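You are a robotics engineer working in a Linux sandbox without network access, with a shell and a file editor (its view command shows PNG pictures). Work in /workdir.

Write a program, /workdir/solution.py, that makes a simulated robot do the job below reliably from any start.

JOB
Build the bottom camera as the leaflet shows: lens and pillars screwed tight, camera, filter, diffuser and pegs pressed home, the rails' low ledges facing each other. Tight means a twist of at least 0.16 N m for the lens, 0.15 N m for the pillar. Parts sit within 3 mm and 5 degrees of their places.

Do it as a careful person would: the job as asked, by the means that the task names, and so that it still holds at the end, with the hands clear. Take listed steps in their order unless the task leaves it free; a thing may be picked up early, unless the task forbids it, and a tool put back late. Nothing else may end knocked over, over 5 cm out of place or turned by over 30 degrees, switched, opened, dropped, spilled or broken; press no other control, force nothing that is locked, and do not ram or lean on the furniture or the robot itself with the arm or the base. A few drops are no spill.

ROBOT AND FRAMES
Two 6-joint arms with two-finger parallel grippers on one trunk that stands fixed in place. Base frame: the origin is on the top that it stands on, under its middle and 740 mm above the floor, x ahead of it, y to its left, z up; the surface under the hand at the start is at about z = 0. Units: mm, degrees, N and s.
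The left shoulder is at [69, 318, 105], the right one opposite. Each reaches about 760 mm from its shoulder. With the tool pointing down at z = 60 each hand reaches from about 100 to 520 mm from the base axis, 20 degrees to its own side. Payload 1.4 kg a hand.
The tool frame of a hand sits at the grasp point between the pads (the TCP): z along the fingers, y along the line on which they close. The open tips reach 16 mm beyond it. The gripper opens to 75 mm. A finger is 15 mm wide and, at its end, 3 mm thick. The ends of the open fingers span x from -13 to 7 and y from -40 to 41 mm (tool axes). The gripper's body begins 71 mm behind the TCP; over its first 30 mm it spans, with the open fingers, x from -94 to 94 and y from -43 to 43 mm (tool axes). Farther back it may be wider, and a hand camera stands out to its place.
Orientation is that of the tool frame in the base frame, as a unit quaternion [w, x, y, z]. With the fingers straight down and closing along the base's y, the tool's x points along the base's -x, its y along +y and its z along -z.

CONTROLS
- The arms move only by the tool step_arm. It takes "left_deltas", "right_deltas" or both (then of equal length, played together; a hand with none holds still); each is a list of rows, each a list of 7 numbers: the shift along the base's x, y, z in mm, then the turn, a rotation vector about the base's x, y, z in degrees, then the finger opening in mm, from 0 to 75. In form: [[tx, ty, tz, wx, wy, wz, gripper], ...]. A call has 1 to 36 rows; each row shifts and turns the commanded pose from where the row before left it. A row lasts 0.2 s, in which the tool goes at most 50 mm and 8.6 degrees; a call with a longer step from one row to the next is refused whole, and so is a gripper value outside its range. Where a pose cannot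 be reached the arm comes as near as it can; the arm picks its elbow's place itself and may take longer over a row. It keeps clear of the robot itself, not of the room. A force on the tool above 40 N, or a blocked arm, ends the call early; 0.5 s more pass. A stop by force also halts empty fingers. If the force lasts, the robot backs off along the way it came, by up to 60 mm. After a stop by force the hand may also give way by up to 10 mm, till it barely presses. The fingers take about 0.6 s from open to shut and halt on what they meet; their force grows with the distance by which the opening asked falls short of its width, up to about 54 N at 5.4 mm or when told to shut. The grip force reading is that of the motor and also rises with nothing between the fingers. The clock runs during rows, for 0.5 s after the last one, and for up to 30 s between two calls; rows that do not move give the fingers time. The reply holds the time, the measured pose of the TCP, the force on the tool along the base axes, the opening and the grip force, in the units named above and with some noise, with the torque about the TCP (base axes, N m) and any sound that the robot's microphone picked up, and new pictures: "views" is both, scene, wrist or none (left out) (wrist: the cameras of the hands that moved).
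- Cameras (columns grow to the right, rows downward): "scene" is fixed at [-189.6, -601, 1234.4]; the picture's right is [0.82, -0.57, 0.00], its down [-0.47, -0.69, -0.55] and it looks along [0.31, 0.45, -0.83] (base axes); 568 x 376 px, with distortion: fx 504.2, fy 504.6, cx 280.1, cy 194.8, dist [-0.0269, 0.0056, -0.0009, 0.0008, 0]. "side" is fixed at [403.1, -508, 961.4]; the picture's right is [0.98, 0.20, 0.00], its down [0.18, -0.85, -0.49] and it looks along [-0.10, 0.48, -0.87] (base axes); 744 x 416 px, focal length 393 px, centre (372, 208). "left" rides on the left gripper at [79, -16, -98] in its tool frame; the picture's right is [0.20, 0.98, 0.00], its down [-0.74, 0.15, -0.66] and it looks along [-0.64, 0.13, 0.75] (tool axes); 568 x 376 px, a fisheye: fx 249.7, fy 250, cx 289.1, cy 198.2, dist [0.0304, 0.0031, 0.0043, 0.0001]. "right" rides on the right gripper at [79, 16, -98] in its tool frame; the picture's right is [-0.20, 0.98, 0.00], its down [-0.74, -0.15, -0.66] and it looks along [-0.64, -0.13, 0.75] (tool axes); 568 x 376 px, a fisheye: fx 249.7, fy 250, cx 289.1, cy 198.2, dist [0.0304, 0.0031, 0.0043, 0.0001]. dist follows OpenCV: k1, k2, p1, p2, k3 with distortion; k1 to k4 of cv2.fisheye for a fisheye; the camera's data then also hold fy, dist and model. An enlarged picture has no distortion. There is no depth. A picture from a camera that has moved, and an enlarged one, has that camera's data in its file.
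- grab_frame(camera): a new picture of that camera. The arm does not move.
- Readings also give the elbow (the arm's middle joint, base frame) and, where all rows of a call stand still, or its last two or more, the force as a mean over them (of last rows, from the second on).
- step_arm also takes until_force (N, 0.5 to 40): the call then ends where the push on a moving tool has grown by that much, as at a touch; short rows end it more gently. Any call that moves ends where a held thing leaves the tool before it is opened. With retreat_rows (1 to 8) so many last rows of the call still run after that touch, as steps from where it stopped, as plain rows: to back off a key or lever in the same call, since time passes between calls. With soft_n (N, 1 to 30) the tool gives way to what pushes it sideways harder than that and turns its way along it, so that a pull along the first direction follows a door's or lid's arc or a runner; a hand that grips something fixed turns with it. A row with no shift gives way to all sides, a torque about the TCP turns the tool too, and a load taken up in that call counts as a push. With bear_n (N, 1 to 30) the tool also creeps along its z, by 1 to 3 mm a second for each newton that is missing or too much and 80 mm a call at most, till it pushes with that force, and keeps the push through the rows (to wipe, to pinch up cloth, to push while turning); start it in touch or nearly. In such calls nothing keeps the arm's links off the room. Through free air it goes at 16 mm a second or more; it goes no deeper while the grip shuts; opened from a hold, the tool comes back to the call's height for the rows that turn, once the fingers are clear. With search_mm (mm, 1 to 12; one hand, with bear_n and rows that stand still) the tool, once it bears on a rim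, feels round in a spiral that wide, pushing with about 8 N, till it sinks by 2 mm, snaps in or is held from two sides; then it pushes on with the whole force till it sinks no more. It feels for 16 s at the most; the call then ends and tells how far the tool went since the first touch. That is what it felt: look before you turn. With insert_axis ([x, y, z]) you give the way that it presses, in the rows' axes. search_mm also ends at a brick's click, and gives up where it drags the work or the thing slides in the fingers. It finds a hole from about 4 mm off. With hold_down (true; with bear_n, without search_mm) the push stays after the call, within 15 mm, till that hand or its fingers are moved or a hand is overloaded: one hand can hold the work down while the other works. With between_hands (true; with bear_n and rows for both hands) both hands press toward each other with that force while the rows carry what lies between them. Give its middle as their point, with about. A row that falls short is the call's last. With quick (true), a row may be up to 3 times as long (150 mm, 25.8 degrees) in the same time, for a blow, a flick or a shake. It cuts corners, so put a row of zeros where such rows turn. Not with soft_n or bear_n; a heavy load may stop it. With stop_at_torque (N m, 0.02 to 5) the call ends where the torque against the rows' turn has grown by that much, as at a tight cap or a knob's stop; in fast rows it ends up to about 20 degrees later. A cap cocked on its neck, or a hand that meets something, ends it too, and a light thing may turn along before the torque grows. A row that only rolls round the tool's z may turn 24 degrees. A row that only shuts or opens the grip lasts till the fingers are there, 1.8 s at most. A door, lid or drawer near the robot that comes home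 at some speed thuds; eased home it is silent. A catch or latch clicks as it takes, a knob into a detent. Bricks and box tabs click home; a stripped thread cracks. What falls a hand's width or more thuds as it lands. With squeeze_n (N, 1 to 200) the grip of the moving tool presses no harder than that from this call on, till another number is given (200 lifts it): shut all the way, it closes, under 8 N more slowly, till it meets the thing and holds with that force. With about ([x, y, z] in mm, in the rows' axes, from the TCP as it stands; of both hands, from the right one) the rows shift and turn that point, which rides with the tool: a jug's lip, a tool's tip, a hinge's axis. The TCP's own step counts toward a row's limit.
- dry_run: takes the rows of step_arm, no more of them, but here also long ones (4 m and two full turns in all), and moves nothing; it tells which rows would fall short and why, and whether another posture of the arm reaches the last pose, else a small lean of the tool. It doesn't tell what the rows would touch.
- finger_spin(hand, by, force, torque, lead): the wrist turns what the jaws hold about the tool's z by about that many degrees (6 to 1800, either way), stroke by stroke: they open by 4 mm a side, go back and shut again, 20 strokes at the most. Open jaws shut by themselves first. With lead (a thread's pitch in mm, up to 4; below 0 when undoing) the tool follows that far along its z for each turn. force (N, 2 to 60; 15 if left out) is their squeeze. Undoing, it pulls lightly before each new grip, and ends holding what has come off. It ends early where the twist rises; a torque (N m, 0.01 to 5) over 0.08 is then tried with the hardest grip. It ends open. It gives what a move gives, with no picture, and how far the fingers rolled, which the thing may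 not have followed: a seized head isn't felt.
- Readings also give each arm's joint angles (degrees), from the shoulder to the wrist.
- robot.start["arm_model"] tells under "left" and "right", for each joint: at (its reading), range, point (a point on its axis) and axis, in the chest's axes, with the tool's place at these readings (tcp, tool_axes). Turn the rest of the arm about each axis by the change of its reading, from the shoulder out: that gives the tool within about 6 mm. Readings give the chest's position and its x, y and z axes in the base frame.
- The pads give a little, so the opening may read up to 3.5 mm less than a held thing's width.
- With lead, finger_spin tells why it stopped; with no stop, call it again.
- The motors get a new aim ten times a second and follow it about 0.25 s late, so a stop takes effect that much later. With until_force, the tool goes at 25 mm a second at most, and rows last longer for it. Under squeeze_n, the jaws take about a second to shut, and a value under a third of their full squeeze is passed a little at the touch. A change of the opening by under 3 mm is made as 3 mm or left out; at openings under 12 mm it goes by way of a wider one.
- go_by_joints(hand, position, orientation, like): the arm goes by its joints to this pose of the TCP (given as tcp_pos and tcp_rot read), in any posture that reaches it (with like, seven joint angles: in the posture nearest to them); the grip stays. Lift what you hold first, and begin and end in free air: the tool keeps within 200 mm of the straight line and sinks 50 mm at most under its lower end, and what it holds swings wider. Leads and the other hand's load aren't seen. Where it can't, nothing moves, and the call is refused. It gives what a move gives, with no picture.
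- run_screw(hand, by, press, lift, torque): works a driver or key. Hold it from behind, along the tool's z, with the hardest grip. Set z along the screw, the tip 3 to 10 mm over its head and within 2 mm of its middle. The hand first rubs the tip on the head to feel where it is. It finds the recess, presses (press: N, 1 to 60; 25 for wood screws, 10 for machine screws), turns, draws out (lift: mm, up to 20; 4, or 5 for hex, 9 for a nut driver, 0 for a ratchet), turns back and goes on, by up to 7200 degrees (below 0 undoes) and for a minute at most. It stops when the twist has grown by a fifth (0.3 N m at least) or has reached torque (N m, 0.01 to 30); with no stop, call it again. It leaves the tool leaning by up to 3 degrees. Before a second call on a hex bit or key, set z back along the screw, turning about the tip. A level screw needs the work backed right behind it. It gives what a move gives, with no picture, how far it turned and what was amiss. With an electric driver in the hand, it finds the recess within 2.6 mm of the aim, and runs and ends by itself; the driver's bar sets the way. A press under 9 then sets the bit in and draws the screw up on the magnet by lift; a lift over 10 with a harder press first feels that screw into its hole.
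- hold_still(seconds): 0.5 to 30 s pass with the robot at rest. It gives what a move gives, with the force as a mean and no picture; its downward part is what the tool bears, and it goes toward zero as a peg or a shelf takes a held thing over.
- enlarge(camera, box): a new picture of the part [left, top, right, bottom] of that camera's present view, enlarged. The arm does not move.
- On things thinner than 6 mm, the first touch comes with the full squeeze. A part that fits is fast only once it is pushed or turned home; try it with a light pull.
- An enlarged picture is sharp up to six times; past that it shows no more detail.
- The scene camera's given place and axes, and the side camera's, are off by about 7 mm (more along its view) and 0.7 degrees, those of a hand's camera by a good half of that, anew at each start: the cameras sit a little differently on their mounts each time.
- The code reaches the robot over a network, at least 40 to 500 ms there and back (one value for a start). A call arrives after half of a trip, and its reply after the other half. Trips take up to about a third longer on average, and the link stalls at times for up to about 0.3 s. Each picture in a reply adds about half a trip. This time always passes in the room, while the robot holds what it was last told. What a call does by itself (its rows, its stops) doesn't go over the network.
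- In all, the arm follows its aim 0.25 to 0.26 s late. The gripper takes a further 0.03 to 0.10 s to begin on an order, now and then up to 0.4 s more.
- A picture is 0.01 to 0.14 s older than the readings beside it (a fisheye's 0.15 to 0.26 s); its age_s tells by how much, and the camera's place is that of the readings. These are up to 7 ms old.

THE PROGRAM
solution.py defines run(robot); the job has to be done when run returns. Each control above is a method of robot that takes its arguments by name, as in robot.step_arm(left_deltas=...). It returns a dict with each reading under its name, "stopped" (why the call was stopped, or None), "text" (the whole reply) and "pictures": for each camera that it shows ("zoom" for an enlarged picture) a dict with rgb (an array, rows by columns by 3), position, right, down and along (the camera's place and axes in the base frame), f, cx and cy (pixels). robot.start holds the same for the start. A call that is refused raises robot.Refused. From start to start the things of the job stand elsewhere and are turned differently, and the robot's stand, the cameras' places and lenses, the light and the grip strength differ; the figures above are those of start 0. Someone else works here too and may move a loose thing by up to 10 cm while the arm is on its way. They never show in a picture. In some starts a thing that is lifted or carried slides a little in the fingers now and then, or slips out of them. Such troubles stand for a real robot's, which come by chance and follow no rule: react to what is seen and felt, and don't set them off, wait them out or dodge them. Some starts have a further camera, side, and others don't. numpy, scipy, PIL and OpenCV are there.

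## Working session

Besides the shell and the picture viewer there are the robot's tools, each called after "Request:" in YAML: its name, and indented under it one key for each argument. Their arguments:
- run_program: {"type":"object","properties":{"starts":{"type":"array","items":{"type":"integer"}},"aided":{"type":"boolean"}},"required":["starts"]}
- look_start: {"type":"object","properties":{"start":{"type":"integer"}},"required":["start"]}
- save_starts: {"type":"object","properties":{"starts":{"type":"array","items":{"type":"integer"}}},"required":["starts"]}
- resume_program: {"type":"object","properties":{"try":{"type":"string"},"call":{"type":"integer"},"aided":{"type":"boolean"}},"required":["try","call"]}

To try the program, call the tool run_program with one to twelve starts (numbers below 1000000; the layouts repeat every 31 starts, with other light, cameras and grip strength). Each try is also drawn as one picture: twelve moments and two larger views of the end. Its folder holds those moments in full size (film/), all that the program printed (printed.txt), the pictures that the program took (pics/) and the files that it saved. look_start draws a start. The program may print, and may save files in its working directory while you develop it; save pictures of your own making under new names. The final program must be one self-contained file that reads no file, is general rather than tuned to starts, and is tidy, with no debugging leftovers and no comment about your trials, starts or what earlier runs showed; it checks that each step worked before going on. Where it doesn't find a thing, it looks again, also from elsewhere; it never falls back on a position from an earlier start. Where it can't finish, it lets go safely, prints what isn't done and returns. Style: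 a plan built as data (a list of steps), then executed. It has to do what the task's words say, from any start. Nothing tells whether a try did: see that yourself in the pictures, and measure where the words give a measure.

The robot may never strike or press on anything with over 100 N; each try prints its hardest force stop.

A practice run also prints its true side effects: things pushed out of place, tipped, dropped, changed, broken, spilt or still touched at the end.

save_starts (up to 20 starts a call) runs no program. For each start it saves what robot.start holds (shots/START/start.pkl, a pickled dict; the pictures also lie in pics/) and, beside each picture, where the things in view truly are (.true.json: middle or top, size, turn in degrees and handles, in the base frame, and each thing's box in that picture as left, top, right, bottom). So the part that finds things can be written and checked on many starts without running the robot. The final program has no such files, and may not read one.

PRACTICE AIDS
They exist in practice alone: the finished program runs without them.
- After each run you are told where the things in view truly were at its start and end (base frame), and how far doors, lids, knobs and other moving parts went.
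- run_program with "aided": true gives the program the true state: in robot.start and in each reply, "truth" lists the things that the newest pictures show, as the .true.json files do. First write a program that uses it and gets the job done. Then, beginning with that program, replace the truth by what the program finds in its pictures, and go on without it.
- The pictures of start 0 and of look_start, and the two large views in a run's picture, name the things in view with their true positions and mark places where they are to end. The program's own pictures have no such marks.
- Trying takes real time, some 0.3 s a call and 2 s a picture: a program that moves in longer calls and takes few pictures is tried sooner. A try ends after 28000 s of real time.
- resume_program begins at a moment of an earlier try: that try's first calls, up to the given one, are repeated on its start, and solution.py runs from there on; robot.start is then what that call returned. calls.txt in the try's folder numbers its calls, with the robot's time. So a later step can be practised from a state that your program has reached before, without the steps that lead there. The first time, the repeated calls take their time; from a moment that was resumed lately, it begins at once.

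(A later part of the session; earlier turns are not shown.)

```bash
cd /workdir; ls; ls dev dev/src; wc -l dev/src/*.py; cat dev/src/1_geo.py dev/src/2_shape.py
```

```text
__pycache__
dev
lay.py
mont.py
pics
runs
shots
solution.py
start0
dev:
__pycache__
build.py
cal2.py
cal3.py
cal4.py
cal5.py
cal6.py
calan.py
dbg.py
ex.py
fing.py
fing2.py
kin.py
main.py
mv.py
plot.py
shp.py
src
vis.py

dev/src:
1_geo.py
2_shape.py
3_vision.py
4_arm.py
5_parts.py
6_world.py
   91 dev/src/1_geo.py
  302 dev/src/2_shape.py
  196 dev/src/3_vision.py
  231 dev/src/4_arm.py
   71 dev/src/5_parts.py
  161 dev/src/6_world.py
 1052 total
"""Builds the bottom camera with two arms, guided by the cameras on their hands.

One Kalman filter holds the errors of both arms and the pose of every part; it is fed by fitting
the edges of part models to pictures. A planner picks hand, grasp and path, and sets a part down
on the way where it has to be turned or passed to the other hand. PLAN lists the steps.
Units are mm, degrees, N and s; poses are 4x4 matrices in the robot's base frame.
"""
import itertools
from dataclasses import dataclass, field

import cv2
import numpy as np
from numpy.linalg import inv, norm
from scipy.spatial.transform import Rotation

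EX, EY, EZ = np.eye(3)
CORNERS = [(1, 1), (1, -1), (-1, -1), (-1, 1)]
RANDOM = np.random.default_rng(0)


class Trouble(Exception):
    """An action did not have the effect that it should have had."""


# ---------------------------------------------------------------- rigid motions

def pose(shift=(0, 0, 0), turn=(0, 0, 0)):
    """Pose(s) from a shift and a rotation vector."""
    shift, turn = np.broadcast_arrays(np.asarray(shift, float), np.asarray(turn, float))
    T = np.zeros(shift.shape[:-1] + (4, 4))
    R = Rotation.from_rotvec(turn.reshape(-1, 3).copy(), degrees=True).as_matrix()
    T[..., :3, :3], T[..., :3, 3], T[..., 3, 3] = R.reshape(shift.shape + (3,)), shift, 1
    return T


def turned(axis, angle):
    return pose(turn=np.multiply.outer(angle, axis))


def raised(T, height):
    return pose(np.multiply.outer(height, EZ)) @ T


def motion(d):
    return pose(d[..., :3], d[..., 3:])


def twist(T):
    """The inverse of motion()."""
    return np.r_[T[:3, 3], Rotation.from_matrix(T[:3, :3]).as_rotvec(degrees=True)]


def difference(A, B):
    """Shift and turn, in the outer axes, that lead from B to A."""
    return np.r_[A[:3, 3] - B[:3, 3], twist(A @ inv(B))[3:]]


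def nudged(T, d):
    """The inverse of difference()."""
    return pose(T[:3, 3] + d[..., :3], d[..., 3:]) @ pose(-T[:3, 3]) @ T


def apply(T, points):
    if T.ndim == 2:
        return points @ T[:3, :3].T + T[:3, 3]
    return points @ T[:, :3, :3].transpose(0, 2, 1) + T[:, None, :3, 3]


def adjoint(T):
    """Maps a small motion of frame T to the same motion of the outer frame."""
    A = np.zeros((6, 6))
    A[:3, :3] = A[3:, 3:] = T[:3, :3]
    A[:3, 3:] = np.radians(np.cross(T[:3, 3], T[:3, :3].T).T)
    return A


def from_axes(origin, *axes):
    T = pose(origin)
    T[:3, :3] = Rotation.from_matrix(np.transpose(axes)).as_matrix()
    return T


def lean(T):
    """Angle between a pose's z axis and the outer z axis."""
    return np.degrees(np.arccos(np.clip(T[..., 2, 2], -1, 1)))


def unit(v):
    return v / (norm(v, axis=-1, keepdims=True) + 1e-12)


# ---------------------------------------------------------------- shapes

class Shape:
    """Solids, for clearance and for what hides what, and edges, for fitting to pictures.

    An edge sample holds a point, its direction, the normals and widths of the two faces that
    meet there, its rounding, and whether it also shows when it is not part of the outline."""

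    def __init__(self):
        self.solids, self.samples, self.cones = [], np.zeros((0, 16)), []

    def edge(self, points, along, a, b, rounding=0, widths=(99, 99), crease=True):
        columns = [np.broadcast_to(v, (len(points), len(np.atleast_2d(v)[0])))
                   for v in (points, along, a, b, (rounding, *widths, crease))]
        self.samples = np.vstack([self.samples, np.hstack(columns)])

    def line(self, start, end, a, b, spacing=5, **options):
        span = np.subtract(end, start)
        count = int(np.clip(norm(span) / spacing, 3, 24))
        points = start + np.outer((np.arange(count) + 0.5) / count * 0.92 + 0.04, span)
        self.edge(points, unit(span), a, b, **options)

    def rim(self, centre, radius, a, b, rounding=0, **options):
        """A circular edge; the normals a and b are given as (outward, upward)."""
        count = int(np.clip(2 * radius, 12, 56))
        out = turned(EZ, (np.arange(count) + 0.5) * 360 / count)[:, :3, 0]
        a, b = out * a[0] + EZ * a[1], out * b[0] + EZ * b[1]
        points = centre + radius * out - rounding * (a + b)
        self.edge(points, np.cross(EZ, out), a, b, rounding, **options)

    def solid(self, low, high, is_round=False, bore=0):
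        centre, half = np.add(high, low) / 2, np.subtract(high, low) / 2
        self.solids.append((centre, half, is_round, bore))
        return self

    def box(self, low, high, rounding=0, crease=True):
        self.solid(np.add(low, 0.3 * rounding), np.subtract(high, 0.3 * rounding))
        centre, half, axes = np.add(high, low) / 2, np.subtract(high, low) / 2, np.eye(3)
        for i, (a, b) in itertools.product(range(3), CORNERS):
            j, k = (i + 1) % 3, (i + 2) % 3
            middle = centre + (a * axes[j] + b * axes[k]) * (half - rounding)
            reach = axes[i] * (half - rounding)
            self.line(middle - reach, middle + reach, a * axes[j], b * axes[k], rounding=rounding,
                      widths=(2 * half[k], 2 * half[j]), crease=crease)

    def cylinder(self, radius, z0, z1, at=(0, 0), top_radius=None, bore=0, ends=(-1, 1), **options):
        """A cylinder, cone or tube along z; ends tells which of its rims can be seen."""
        radii = {-1: radius, 1: top_radius or radius}
        rounding = options.get("rounding", 0)
        half = min(radii.values()) - 0.3 * rounding
        self.solid((*np.subtract(at, half), z0), (*np.add(at, half), z1 - 0.3 * rounding), True, bore)
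        for end in ends:
            centre, widths = (*at, z1 if end > 0 else z0), (z1 - z0, radii[end] - bore)
            self.rim(centre, radii[end], (1, 0), (0, end), widths=widths, **options)
            if bore:
                self.rim(centre, bore, (-1, 0), (0, end), widths=widths)
        self.cones.append((at, radius, radii[1], z0 + rounding, z1 - rounding))

    def bounds(self):
        """Centre and radius of a ball that holds the shape."""
        ends = np.array([c + s * half for c, half, _, _ in self.solids for s in (-1, 1)])
        return (ends.max(0) + ends.min(0)) / 2, norm(np.ptp(ends, axis=0)) / 2

    def edges(self, eye, focal):
        """Points and directions of the edges that show from eye."""
        points, along, a, b = (self.samples[:, i:i + 3] for i in (0, 3, 6, 9))
        rounding, width_a, width_b, crease = self.samples[:, 12:].T
        sight, distance = unit(eye - points), norm(eye - points, axis=1)
        face_a, face_b = (a * sight).sum(1), (b * sight).sum(1)
        outline = face_a * face_b < 0
        across = unit(np.cross(sight, along))
        across *= np.sign((across * (a + b)).sum(1))[:, None]
        points = points + rounding[:, None] * np.where(outline[:, None], across, unit(a + b))
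        distinct = np.minimum(face_a * width_a, face_b * width_b) * focal / distance > 3
        shown = outline | (distinct & (crease > 0))
        points, along = [points[shown]], [along[shown]]
        for at, r0, r1, z0, z1 in self.cones:
            offset, slope = eye[:2] - at, (r1 - r0) / (z1 - z0)
            cosine = (r0 + (eye[2] - z0) * slope) / norm(offset)
            count = int(np.clip((z1 - z0) / 2.5, 2, 24))
            rise = (z1 - z0) * ((np.arange(count) + 0.5) / count * 0.9 + 0.05)
            for side in (-1, 1) if abs(cosine) < 1 else ():
                angle = np.arctan2(offset[1], offset[0]) + side * np.arccos(cosine)
                out = np.array([np.cos(angle), np.sin(angle), 0])
                points.append((*at, z0) + r0 * out + np.outer(rise, EZ + slope * out))
                along.append(np.tile(EZ + slope * out, (count, 1)))
        points, along = np.vstack(points), np.vstack(along)
        shown = ~self.hides(eye, points)
        return points[shown], along[shown]

    def hides(self, eye, points, margin=-0.15):
        """Which points lie behind the shape, grown by margin, as seen from eye."""
        rays = points - eye + 1e-9
        hidden = np.zeros(len(points), bool)
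        for centre, half, is_round, bore in self.solids:
            start = eye - centre
            low, high = (-half - margin - start) / rays, (half + margin - start) / rays
            enter = np.minimum(low, high).max(1).clip(0)
            leave = np.maximum(low, high).min(1).clip(None, 1)
            if is_round:
                square = (rays[:, :2] ** 2).sum(1)
                nearest = -rays[:, :2] @ start[:2] / square
                miss = start[:2] @ start[:2] / square - nearest ** 2
                outer, inner = (np.sqrt((r * r / square - miss).clip(0))
                                for r in (half[0] + margin, max(bore - margin, 0)))
                enter, leave = np.maximum(enter, nearest - outer), np.minimum(leave, nearest + outer)
                leave[(enter > nearest - inner) & (leave < nearest + inner)] = -1
            hidden |= enter < leave
        return hidden

    def balls(self):
        """Rows of centre and radius that roughly fill the shape."""
        rows = []
        for centre, half, is_round, _ in self.solids:
            radius = min(half.min(), 13)
            steps = [np.linspace(radius - h, h - radius, int((h - radius) / 6 + 1.9)) for h in half]
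            grid = np.array(list(itertools.product(*steps)))
            if is_round:
                grid = grid[norm(grid[:, :2], axis=1) <= half[0] - radius + 3]
            rows.append(np.c_[centre + grid, np.full(len(grid), radius)])
        return np.vstack(rows)


class Fingers(Shape):
    """The gripper at one opening, in the tool frame."""

    # A finger's cross-sections: z, least x, greatest x, thickness.
    SECTIONS = np.array([(-71, -92, 14, 25), (-54, -88, 11, 25), (-40, -55, 10, 18),
                         (-15, -29, 8, 8), (0, -18, 7, 5), (14, -5, 7, 3)], float)
    OUTER = np.array([(6.24, 3.0, 13.3), (6.41, 7.56, -13.13), (6.51, 23.65, -51.94)])
    INNER = np.array([(6.8, -0.08, 13.95), (-4.61, -0.04, 14.29), (-17.49, 0, 0.35)])
    # Balls round the gripper's body and the wrist.
    BODY = np.array([(x, y, -84, 17) for x in (-80, -54, -28, -2) for y in (-30, 0, 30)]
                    + [(-44, 0, z, 38) for z in (-115, -140, -166)] + [(25, 0, -125, 15)], float)

    def __init__(self, opening):
        super().__init__()
        self.opening = opening
        self.solid((-20, -opening / 2 - 20, -50), (10, opening / 2 + 20, 14))

    def edges(self, eye, focal):
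        points, along = [], []
        for side in (-1, 1):
            inner_shows = side * eye[1] < self.opening / 2 - 3
            for corners in (self.OUTER, self.INNER)[:1 + inner_shows]:
                corners = (corners + EY * self.opening / 2) * (1, side, 1)
                for start, end in zip(corners, corners[1:]):
                    points.append(start + np.outer(np.linspace(0.08, 0.85, 14), end - start))
                    along.append(np.tile(unit(end - start), (14, 1)))
        return np.vstack(points), np.vstack(along)

    def hides(self, eye, points, margin=0.7):
        z = np.arange(-70, 14.1, 3)
        least, greatest, thickness = (np.interp(z, *self.SECTIONS[:, [0, i]].T) for i in (1, 2, 3))
        rays = points - eye
        share = (z - eye[2]) / np.maximum(rays[:, 2:], 1e-3)
        x, y = eye[0] + share * rays[:, :1], eye[1] + share * rays[:, 1:2]
        depth = np.abs(y) - self.opening / 2
        finger = (x > least - margin) & (x < greatest + margin) \
            & (depth > -margin) & (depth < thickness + margin)
        body = (z < -58) & (x < 10) & (np.abs(y) < 75)
        return ((finger | body) & (share < 1)).any(1)

    def balls(self):
        rows = []
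        for z in (14, 7, 0, -8, -17, -28, -40, -54, -68):
            least, greatest, thickness = (np.interp(z, *self.SECTIONS[:, [0, i]].T) for i in (1, 2, 3))
            radius = thickness / 2
            for x in np.linspace(least + radius, greatest - radius, 3 if z > -10 else 4):
                rows += [(x, side * (self.opening / 2 + radius), z, radius) for side in (-1, 1)]
        return np.array(rows)


def base_shape():
    shape = Shape()
    shape.box((-88, -70, 0), (88, 70, 14), rounding=1, crease=False)
    for a, b in CORNERS:
        shape.cylinder(4, 14, 24.8, (72 * a, 54 * b), ends=())
        shape.cylinder(4, 24.8, 26, (72 * a, 54 * b), top_radius=2.8, ends=(1,))
    inner, outer, top = 22.65, 28.25, 23.2
    for side in turned(EZ, [0, 90, 180, 270]):
        out, across = side[:3, 0], side[:3, 1]
        ends = apply(side, np.array([(inner, -outer, 14), (outer, outer, top)]))
        shape.solid(ends.min(0), ends.max(0))
        for reach, normal in ((outer, out), (inner, -out)):
            for z, widths in ((14, (99, 99)), (top, (9, 5.6))):
                middle = out * reach + z * EZ
                shape.line(middle - across * reach, middle + across * reach, normal, EZ, widths=widths)
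    return shape


def camera_shape():
    shape = Shape()
    shape.box((-22, -22, 0), (22, 22, 40), rounding=2, crease=False)
    shape.cylinder(17, 40, 45, bore=12.9, ends=(1,))
    shape.rim((0, 0, 40), 17, (1, 0), (0, 1))
    return shape


def lens_shape():
    shape = Shape()
    shape.cylinder(12, 0, 4, ends=(-1,))
    shape.cylinder(17, 4, 40)
    shape.cylinder(14.8, 40, 48, ends=(1,))
    for z in (20.8, 22.1):
        shape.rim((0, 0, z), 17, (1, 0), (1, 0))
    shape.rim((0, 0, 48), 12, (0, 1), (0, 1))
    return shape


def filter_shape():
    shape = Shape()
    shape.cylinder(19, 0, 12, rounding=1, crease=False)
    shape.rim((0, 0, 12), 15, (0, 1), (0, 1))
    return shape


def pillar_shape():
    shape = Shape()
    shape.cylinder(13, 0, 80, rounding=0.7)
    shape.cylinder(3.6, 80, 90, ends=())
    shape.cylinder(3.6, 90, 93, top_radius=2.2, ends=(1,))
    return shape


def plate_shape():
    shape = Shape()
    shape.box((-84, -66, 0), (84, 66, 6))
    shape.cylinder(25, 6, 16, bore=21.3, ends=(1,))
    shape.rim((0, 0, 6), 25, (1, 0), (0, 1))
    for a, b in CORNERS:
        shape.rim((72 * a, 54 * b, 6), 4.6, (-1, 0), (0, 1))
        shape.rim((64 * a, 28 * b, 6), 4.4, (-1, 0), (0, 1))
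    return shape


def light_shape():
    shape = Shape()
    shape.cylinder(46, 0, 28, bore=26.2)
    return shape


def diffuser_shape():
    shape = Shape()
    shape.cylinder(25.5, 0, 8, bore=21.5, ends=(-1,))
    shape.cylinder(46, 8, 16, bore=21.5)
    return shape


def peg_shape():
    shape = Shape()
    shape.cylinder(3.6, 0, 8, ends=())
    shape.cylinder(7, 8, 58, rounding=0.6, crease=False)
    shape.cylinder(3, 58, 63.6, ends=())
    shape.cylinder(3, 63.6, 67, top_radius=1.6, ends=(1,), crease=False)
    return shape


def rail_shape():
    shape = Shape()
    shape.box((-78, -7, 0), (78, 7, 10))
    shape.box((-56, -2.5, 10), (56, 7, 16))
    for x in (-64, 64):
        shape.rim((x, 0, 10), 3.4, (-1, 0), (0, 1))
    return shape


class Obstacles:
    """The table and a set of posed shapes, asked for their distance from balls."""

    FAR = 30.0

    def __init__(self, posed_shapes):
        self.solids, boxes = [], []
        for T, shape in posed_shapes:
            for centre, half, is_round, bore in shape.solids:
                frame = T @ pose(centre)
                self.solids.append((inv(frame).astype(np.float32), half, is_round, bore))
                boxes.append(frame[:3, 3] + np.outer((-1, 1), np.abs(frame[:3, :3]) @ half))
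        self.low, self.high = np.array(boxes).transpose(1, 0, 2)

    def gaps(self, points, radii, table=True):
        """For each row of balls, the least gap between them and anything."""
        gaps = np.full(len(points), self.FAR)
        if table:
            gaps = np.minimum(gaps, (points[..., 2] - radii).min(1))
        points, reach = points.astype(np.float32), radii.max() + self.FAR
        low, high = points.min(1)[:, None] - reach, points.max(1)[:, None] + reach
        near = ((self.low < high) & (self.high > low)).all(2)
        for i in np.flatnonzero(near.any(0)):
            to_local, half, is_round, bore = self.solids[i]
            x, y, z = np.abs(apply(to_local, points[near[:, i]])).transpose(2, 0, 1)
            if is_round:
                radius = np.hypot(x, y)
                side = np.maximum(radius - half[0], bore - radius)
            else:
                side = np.maximum(x - half[0], y - half[1])
            gap = (np.maximum(side, z - half[2]) - radii).min(1)
            gaps[near[:, i]] = np.minimum(gaps[near[:, i]], gap)
        return gaps
```

```bash
cd /workdir; cat dev/src/3_vision.py dev/src/4_arm.py
```

```text
# ---------------------------------------------------------------- estimation

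class Unknown:
    """Six numbers of the filter's state: a pose within a parent, or six joint offsets."""

    def __init__(self, state, value, sigma, parent=None):
        self.state, self.value, self.parent = state, value, parent
        self.index = slice(len(state.covariance), len(state.covariance) + 6)
        state.unknowns.append(self)
        state.covariance = np.pad(state.covariance, (0, 6))
        self.loosen(sigma)

    def loosen(self, sigma, keep=1):
        """Keeps a share of the present uncertainty and adds to it."""
        covariance = self.state.covariance
        covariance[self.index] *= keep
        covariance[:, self.index] *= keep
        covariance[self.index, self.index] += np.diag(np.square(sigma))

    def reset(self, value, sigma, parent=None):
        self.value, self.parent = value, parent
        self.loosen(sigma, keep=0)

    def nudge(self, d):
        self.value = self.value + d if self.value.ndim == 1 else nudged(self.value, d)

    @property
    def pose(self):
        return self.parent.pose @ self.value if self.parent else self.value

    def jacobian(self):
        """How the state moves this frame, as a motion of the base frame."""
        outer = self.parent.pose if self.parent else np.eye(4)
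        J = self.parent.jacobian() if self.parent else np.zeros((6, len(self.state.covariance)))
        J[:, self.index] += adjoint(outer @ pose(self.value[:3, 3]))
        return J


class State:
    """An error-state Kalman filter."""

    def __init__(self):
        self.unknowns, self.covariance = [], np.zeros((0, 0))

    def relative(self, camera, part):
        """A part's pose in a camera, with Jacobian and covariance in the part's own axes."""
        J = adjoint(inv(part.pose)) @ (part.jacobian() - camera.jacobian())
        return inv(camera.pose) @ part.pose, J, J @ self.covariance @ J.T

    def update(self, J, information, pull, noise):
        """Takes in the likelihood exp(pull.d - d.information.d / 2), blurred by noise, of d = J x."""
        blur = inv(np.eye(6) + information @ noise)
        information, pull, cross = blur @ information, blur @ pull, self.covariance @ J.T
        gain = cross @ inv(np.eye(6) + information @ J @ cross)
        self.covariance -= gain @ information @ cross.T
        self.covariance = (self.covariance + self.covariance.T) / 2
        change = gain @ pull
        for unknown in self.unknowns:
            unknown.nudge(change[unknown.index])


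@dataclass
class Fit:
    """A shape's pose in a camera, as its edges in one picture tell it."""
    pose: np.ndarray
    quality: float      # share of the shape's edge points that lie on an edge in the picture
    count: int
    information: np.ndarray
    pull: np.ndarray
    surprise: float     # squared distance from the expected pose, in standard deviations


def contrast(gradient):
    grey = gradient.mean(-1, keepdims=True)
    return np.sqrt(grey[..., 0] ** 2 + 3 * ((gradient - grey) ** 2).sum(-1))


class View:
    """One picture of a hand's camera, whole (fisheye) or enlarged (pinhole)."""

    def __init__(self, picture):
        self.rgb = picture["rgb"]
        self.size = np.array(self.rgb.shape[1::-1])
        self.focal = np.array([picture["f"], picture.get("fy", picture["f"])])
        self.centre = np.array([picture["cx"], picture["cy"]])
        self.fisheye = picture["dist"] if picture.get("model") == "fisheye" else None
        self.read_pose = from_axes(*(picture[key] for key in ("position", "right", "down", "along")))
        self.image = cv2.GaussianBlur(np.sqrt(self.rgb.astype(np.float32) * 160 + 400), (0, 0), 0.8)

    def pixels(self, points):
        if self.fisheye is None:
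            return points[..., :2] / np.maximum(points[..., 2:], 1e-3) * self.focal + self.centre
        angle = np.arctan2(norm(points[..., :2], axis=-1), points[..., 2])
        bent = angle * np.polyval([*self.fisheye[::-1], 1], angle ** 2)
        return unit(points[..., :2]) * bent[..., None] * self.focal + self.centre

    def shows(self, points, border=4):
        uv = self.pixels(points)
        return (points[..., 2] > 20) & ((uv > border) & (uv < self.size - 1 - border)).all(-1)

    def project_edges(self, T, points, along):
        """Pixels and pixel normals of edge points."""
        uv = self.pixels(apply(T, points))
        tangent = unit(self.pixels(apply(T, points + 0.1 * along)) - uv)
        return uv, tangent[..., ::-1] * (1, -1)

    def edge_jacobian(self, T, points, uv, normals):
        moved = self.pixels(apply(T @ motion(0.01 * np.eye(6)), points))
        return ((moved - uv) * normals).sum(-1).T / 0.01

    def edges_across(self, uv, normals, reach):
        """Offsets and strengths of the three clearest picture edges along each normal."""
        steps = np.arange(-reach - 2, reach + 3)
        lines = uv[:, None] + steps[:, None] * normals[:, None]
        sideways = normals[:, None, ::-1] * (1, -1)
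        profile = sum(cv2.remap(self.image, (lines + k * sideways).astype(np.float32), None,
                                cv2.INTER_LINEAR, borderMode=cv2.BORDER_REPLICATE) for k in (-2, 0, 2))
        slope = contrast((profile[:, 2:] - profile[:, :-2]) / 6)
        before, here, after = slope[:, :-2], slope[:, 1:-1], slope[:, 2:]
        strength = np.where((here >= before) & (here > after) & (here > 1.2), here, 0)
        offset = steps[2:-2] + (before - after) / np.minimum(before - 2 * here + after, -1e-6) / 2
        best = np.argsort(-strength, axis=1)[:, :3]
        return (np.take_along_axis(np.where(strength > 0, offset, 1e3), best, 1),
                np.take_along_axis(strength, best, 1))

    def edge_maps(self, scale):
        """Blurred maps of the edges of eight directions, in a picture scaled down."""
        image = cv2.resize(self.image, None, fx=scale, fy=scale, interpolation=cv2.INTER_AREA)
        dx, dy = cv2.Sobel(image, -1, 1, 0) / 8, cv2.Sobel(image, -1, 0, 1) / 8
        slopes = [contrast(dx * np.cos(a) + dy * np.sin(a)) for a in np.arange(8) * np.pi / 8]
        maps = np.array([np.clip((slopes[k] - slopes[k - 4] - 1) / 6, 0, 1) for k in range(8)], np.float32)
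        maps = np.array([cv2.GaussianBlur(m, (0, 0), 1.2) for m in maps])
        maps[:, [0, -1]] = maps[:, :, [0, -1]] = 0
        return maps

    def search(self, T, covariance, points, along, spread):
        """A few poses near T that put the edge points on picture edges; a random search."""
        scale = min(1, max(5 / spread, 0.7 * norm(T[:3, 3]) / self.focal[0]))
        maps, root = self.edge_maps(scale), np.linalg.cholesky(covariance)
        pick = RANDOM.permutation(len(points))[:70]
        best = np.zeros((1, 6))
        for count, width in ((1200, 1.2), (700, 0.4), (400, 0.15)):
            tried = best[RANDOM.integers(len(best), size=count)] + width * RANDOM.normal(size=(count, 6))
            tried[:len(best)] = best
            uv, normals = self.project_edges(T @ motion(tried @ root.T), points[pick], along[pick])
            direction = np.round(np.arctan2(normals[..., 1], normals[..., 0]) * 8 / np.pi).astype(int) % 8
            u, v = ((uv + 0.5) * scale).astype(int).clip(0, np.array(maps.shape[:0:-1]) - 1).transpose(2, 0, 1)
            score = maps[direction, v, u].mean(1) - 0.001 * (tried ** 2).sum(1)
            best = tried[np.argsort(-score)[:20]]
        return list(T @ motion(best[[0, 2, 8]] @ root.T)), 2.5 / scale

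    def fit(self, shape, expected, covariance, hidden):
        """Fits a shape near an expected pose; hidden() masks points that other things cover."""
        def visible(T):
            points, along = shape.edges(inv(T)[:3, 3], self.focal[0])
            shown = self.shows(apply(T, points))
            shown[shown] = ~hidden(apply(T, points[shown]))
            return points[shown], along[shown]

        def refine(T, reach):
            for reach in np.ceil([reach + tolerance, reach / 2 + tolerance, 2 + tolerance]).astype(int):
                points, along = visible(T)
                if len(points) < 12:
                    return None
                uv, normals = self.project_edges(T, points, along)
                offsets, strengths = self.edges_across(uv, normals, reach)
                J, so_far = self.edge_jacobian(T, points, uv, normals), twist(inv(expected) @ T)
                d, rows = np.zeros(6), np.arange(len(points))
                for width in np.geomspace(reach, max(reach / 4, tolerance), 5):
                    misses = (offsets - (J @ d)[:, None]) / width
                    weights = np.minimum(strengths / 6, 1) / (1 + misses ** 2) ** 2
                    chosen = weights.argmax(1)
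                    weight, offset = weights[rows, chosen] / width ** 2, offsets[rows, chosen]
                    information, pull = J.T @ (J * weight[:, None]), J.T @ (weight * offset)
                    d = np.linalg.solve(information + prior, pull - prior @ so_far)
                T = T @ motion(d)
            on_edge = np.abs(offsets - (J @ d)[:, None]) < tolerance
            quality = (on_edge * np.minimum(strengths / 3, 1)).max(1).mean()
            return Fit(T, quality, len(points), information, pull + information @ so_far,
                       (so_far + d) @ prior @ (so_far + d))

        points, along = visible(expected)
        if len(points) < 12:
            return None
        covariance = covariance + 0.01 * np.eye(6)
        prior = inv(covariance)
        tolerance = 0.6 + 0.12 * self.focal[0] / norm(expected[:3, 3])
        J = self.edge_jacobian(expected, points, *self.project_edges(expected, points, along))
        spread = np.sqrt(((J @ covariance) * J).sum(1).mean())
        fits = [refine(expected, min(2.5 * spread, 10))]
        if spread > 2.5:
            starts, reach = self.search(expected, covariance, points, along, spread)
            fits += [refine(T, reach) for T in starts]
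        return max(filter(None, fits), key=lambda fit: fit.quality - 0.002 * fit.surprise, default=None)


# ---------------------------------------------------------------- arms

class Linkage:
    """Closed-form kinematics of one arm as its motors read it.

    Its six angles are: heading, upper arm's elevation, elbow, wrist pitch, wrist side tilt, roll."""

    def __init__(self, model, chest):
        joints = [i for i, axis in enumerate(model["axis"]) if any(axis)]
        points = np.array(model["point"])[joints] + chest
        axes = unit(np.array(model["axis"])[joints])
        tool = from_axes(np.add(model["tcp"], chest), *model["tool_axes"])
        reach = np.linalg.lstsq(np.c_[axes[4], -axes[5]], points[5] - points[4], rcond=None)[0][0]
        wrist = points[4] + reach * axes[4]
        self.foot, self.wrist = points[0] * (1, 1, 0), apply(inv(tool), wrist)
        self.shoulder = np.array([norm((points[1] - points[0])[:2]), points[1, 2]])
        self.lengths = norm(np.diff([*points[1:4], wrist], axis=0), axis=1)
        jogged = pose(points) @ pose(turn=axes) @ pose(-points) @ tool
        signs = np.sign(np.diag(self.angles(jogged) - self.angles(tool)))
        travel = np.array(model["range"])[joints].T - np.array(model["at"])[joints]
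        self.low, self.high = np.sort(self.angles(tool) + signs * travel, axis=0)

    def angles(self, T):
        """Inverse kinematics; NaN beyond the arm's length."""
        upper, fore, last = self.lengths
        R = T[..., :3, :3]
        x, y, z = np.moveaxis(T[..., :3, 3] + R @ self.wrist - self.foot, -1, 0)
        heading = np.arctan2(y, x)
        cos, sin = np.cos(heading)[..., None], np.sin(heading)[..., None]
        out, across = cos * R[..., 0, :] + sin * R[..., 1, :], cos * R[..., 1, :] - sin * R[..., 0, :]
        pitch = np.arctan2(out[..., 2], -R[..., 2, 2])
        ahead = np.hypot(x, y) - last * np.sin(pitch) - self.shoulder[0]
        above = z + last * np.cos(pitch) - self.shoulder[1]
        span, slope = np.hypot(ahead, above), np.arctan2(above, ahead)
        with np.errstate(invalid="ignore"):
            a = slope + np.arccos((upper ** 2 + span ** 2 - fore ** 2) / (2 * upper * span))
            b = slope - np.arccos((fore ** 2 + span ** 2 - upper ** 2) / (2 * fore * span))
        side, roll = np.arcsin(across[..., 2].clip(-1, 1)), np.arctan2(across[..., 0], across[..., 1])
        return np.degrees(np.stack([heading, a, b - a, pitch - b, side, roll], -1))

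    def joints(self, angles):
        """Places of shoulder, elbow, wrist pitch joint and wrist."""
        heading = np.radians(angles[..., :1])
        slopes = np.radians(np.cumsum(angles[..., 1:4], -1) - (0, 0, 90))
        ahead, above = (start + np.cumsum(np.insert(self.lengths * f(slopes), 0, 0, -1), -1)
                        for start, f in zip(self.shoulder, (np.cos, np.sin)))
        return self.foot + np.stack([ahead * np.cos(heading), ahead * np.sin(heading), above], -1)

    def tool(self, angles):
        """Forward kinematics."""
        T = turned(EZ, angles[..., 0]) @ turned(EY, -angles[..., 1:4].sum(-1)) \
            @ turned(EX, angles[..., 4]) @ turned(EY, 180) @ turned(EZ, angles[..., 5])
        T[..., :3, 3] = self.joints(angles)[..., 3, :] - T[..., :3, :3] @ self.wrist
        return T

    def slack(self, angles):
        """Degrees left to the nearest joint limit, or to a stretched elbow."""
        room = np.minimum(angles - self.low, self.high - angles).min(-1)
        return np.nan_to_num(np.minimum(room, -angles[..., 2] - 20), nan=-99)


class Arm:
    """One arm with its hand and camera. Poses are true ones; angles are those of the motors."""

    DEAD_BAND = np.array([0.4, 0.8, 0.8, 0.7, 0.6, 0.6])     # what friction holds a joint back by
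    LOCAL_ERROR = np.array([0.8, 0.8, 0.8, 0.25, 0.25, 0.25])
    FULL_SQUEEZE = 200

    def __init__(self, robot, side, state):
        self.robot, self.side, self.state = robot, side, state
        self.linkage = Linkage(robot.start["arm_model"][side], robot.start["chest position"])
        self.reply, self.held, self.grip = robot.start, None, 75.0
        self.aim = self.read_pose()
        self.angles = self.linkage.angles(self.aim)
        self.sag = np.zeros(6)
        self.lens = View(robot.start["pictures"][side])
        self.read_camera = inv(self.aim) @ self.lens.read_pose
        self.mount = Unknown(state, pose(self.linkage.foot), (6, 6, 5, 1, 1, 2))
        self.offsets = Unknown(state, np.zeros(6), (0.1, 1.5, 1.5, 4, 3, 3))
        self.local = Unknown(state, np.eye(4), self.LOCAL_ERROR)
        self.camera_place = Unknown(state, self.read_camera, (8, 5, 8, 0.5, 0.5, 0.5), self)

    # The model

    def reading(self, name):
        return np.array(self.reply[f"{self.side}_{name}"])

    def read_pose(self):
        w, x, y, z = self.reading("tcp_rot")
        return pose(self.reading("tcp_pos"), Rotation.from_quat([x, y, z, w]).as_rotvec(degrees=True))

    def placing(self):
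        return self.mount.value @ pose(-self.linkage.foot)

    def tool(self, angles):
        return self.placing() @ self.linkage.tool(angles + self.offsets.value) @ self.local.value

    def solve(self, T):
        return self.linkage.angles(inv(self.placing()) @ T @ inv(self.local.value)) - self.offsets.value

    @property
    def pose(self):
        return self.tool(self.angles)

    def jacobian(self):
        J, T = self.mount.jacobian(), self.pose
        jogs = inv(T) @ self.tool(self.angles + 0.01 * np.eye(6))
        J[:, self.offsets.index] = adjoint(T) @ np.array([twist(jog) for jog in jogs]).T / 0.01
        J[:, self.local.index] = adjoint(T)
        return J

    def moved_to(self, read_pose):
        """Takes a new reading; what the model misses locally fades with the way gone."""
        angles = self.linkage.angles(read_pose)
        way = norm(angles - self.angles)
        keep = np.exp(-way / 40 - 0.06 * min(way, 1))
        self.local.value = motion(keep * twist(self.local.value))
        self.local.loosen(self.LOCAL_ERROR * np.sqrt(1 - keep ** 2), keep)
        self.angles = angles

    def limbs(self, angles):
        """Centres and radii of balls along the links."""
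        joints = self.linkage.joints(angles + self.offsets.value)
        blend = np.array([np.interp(np.r_[0.4:2:0.2, 2, 2.5], range(4), row) for row in np.eye(4)]).T
        return apply(self.placing(), blend @ joints), np.full(len(blend), 42.0)

    def gaps(self, angles, obstacles, opening, load=None):
        """Least gaps of the fingers (with the balls of a load), and of the rest of the arm."""
        T, fingers = self.tool(angles), Fingers(opening).balls()
        body = np.vstack([Fingers.BODY, (*apply(self.read_camera, -6 * EZ), 27)])
        near = obstacles.gaps(apply(T, fingers[:, :3]), fingers[:, 3], table=False)
        if load is not None:
            near = np.minimum(near, obstacles.gaps(apply(T, load[:, :3]), load[:, 3]))
        return near, np.minimum(obstacles.gaps(apply(T, body[:, :3]), body[:, 3]),
                                obstacles.gaps(*self.limbs(angles)))

    # Motion

    def call(self, control, **arguments):
        self.reply = getattr(self.robot, control)(**arguments)
        self.moved_to(self.read_pose())
        return self.reply

    def send(self, aims, **options):
        """Plays one row for each aim. Tells whether the call was cut short."""
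        for first in range(0, len(aims), 36):
            rows = []
            for aim in aims[first:first + 36]:
                rows.append([*map(float, difference(aim, self.aim)), float(self.grip)])
                self.aim = aim
            if self.call("step_arm", **{f"{self.side}_deltas": rows}, **options)["stopped"]:
                self.aim = self.read_pose()
                return True
        return False

    def follow(self, way, speed=30, rest=0, **options):
        """Moves the aim through joint postures, by at most speed mm a row, then rests."""
        aims, start = [], self.linkage.angles(self.aim)
        for end in np.clip(way, self.linkage.low + 0.2, self.linkage.high - 0.2):
            fine = self.linkage.tool(np.linspace(start, end, 9))
            steps = np.array([difference(b, a) for a, b in zip(fine, fine[1:])])
            rows = 8 * max(norm(steps[:, :3], axis=1).max() / speed, norm(steps[:, 3:], axis=1).max() / 8)
            rows = int(max(rows, np.abs(end - start).max() / 10)) + 1
            aims += list(self.linkage.tool(np.linspace(start, end, rows + 1)[1:]))
            start = end
        return self.send(aims + aims[-1:] * rest, **options)

    def straight(self, start, end):
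        """Joint postures along a straight line, each joint leading by what friction takes."""
        d = difference(end, start)
        count = int(max(norm(d[:3]) / 12, norm(d[3:]) / 6)) + 1
        way = self.solve(nudged(start, np.outer(np.linspace(0, 1, count + 1), d)))
        if self.linkage.slack(way[1:]).min() < -2:
            raise Trouble("a straight move is out of reach")
        lead, leads = self.linkage.angles(self.aim) - self.angles - self.sag, []
        for step in np.diff(way, axis=0):
            lead = np.where(np.abs(step) > 0.12, np.sign(step) * self.DEAD_BAND, lead)
            leads.append(lead.clip(-self.DEAD_BAND, self.DEAD_BAND))
        return way[1:] + leads + self.sag

    def glide(self, T, speed=12, **options):
        return self.follow(self.straight(self.pose, T), speed, **options)

    def settle(self, target, point=(0, 0, 0), rise=10, tolerance=0.8, tries=6):
        """Comes down on a pose until a point of the tool lies within tolerance of its place.

        Friction makes small moves jump, so each try backs off with all joints and comes anew."""
        goal, pivot = self.solve(target), pose(point)
        rocks = np.c_[np.tile(rise * EZ, (8, 1)), list(itertools.product((-3, 3), repeat=3))]
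        backs = self.solve(nudged(target @ pivot, rocks) @ inv(pivot))
        play = np.nan_to_num(np.abs(backs - goal) / self.DEAD_BAND).min(1)
        best = np.argmax(play + self.linkage.slack(backs).clip(None, 2))
        if min(self.linkage.slack(goal), self.linkage.slack(backs[best])) < -1:
            raise Trouble("the place is out of reach")
        back = backs[best] - goal
        lead = -np.sign(back) * self.DEAD_BAND
        for attempt in range(tries):
            aim = goal + self.sag + lead
            out = aim + back - 2 * lead
            if self.follow([out, out, aim + back / 2, aim], 15, rest=2):
                raise Trouble("the hand met something")
            self.sag = np.clip(self.sag + (goal - self.angles) * (0.5 if attempt else 0.8), -2, 2)
            miss = difference(self.pose @ pivot, target @ pivot)[:3]
            if norm(miss * (1, 1, 0.6)) < tolerance:
                break

    def renew_aim(self):
        """Sets the robot's aim to where the hand is; for free air, when the aim is in doubt."""
        self.aim = self.linkage.tool(self.angles.clip(self.linkage.low + 1, self.linkage.high - 1))
        x, y, z, w = map(float, Rotation.from_matrix(self.aim[:3, :3]).as_quat())
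        self.call("go_by_joints", hand=self.side, position=self.aim[:3, 3].tolist(), orientation=[w, x, y, z])

    def set_grip(self, opening, squeeze=FULL_SQUEEZE):
        self.grip = min(opening, 75)
        self.send([self.aim] * 3, squeeze_n=squeeze)
        return float(self.reading("grip_width"))

    def picture(self, points=None):
        """The camera's whole view, or an enlarged part of it round the given points."""
        if points is None:
            view = View(self.robot.grab_frame(camera=self.side)["pictures"][self.side])
        else:
            uv = self.lens.pixels(apply(inv(self.camera_place.pose), points))
            half = np.clip(np.ptp(uv, axis=0).max() / 2 + 12, 60, 180)
            middle = np.clip((uv.min(0) + uv.max(0)) / 2, half, self.lens.size - half)
            box = [*map(float, middle - half), *map(float, middle + half)]
            view = View(self.robot.enlarge(camera=self.side, box=box)["pictures"]["zoom"])
        self.moved_to(view.read_pose @ inv(self.read_camera))
        return view
```

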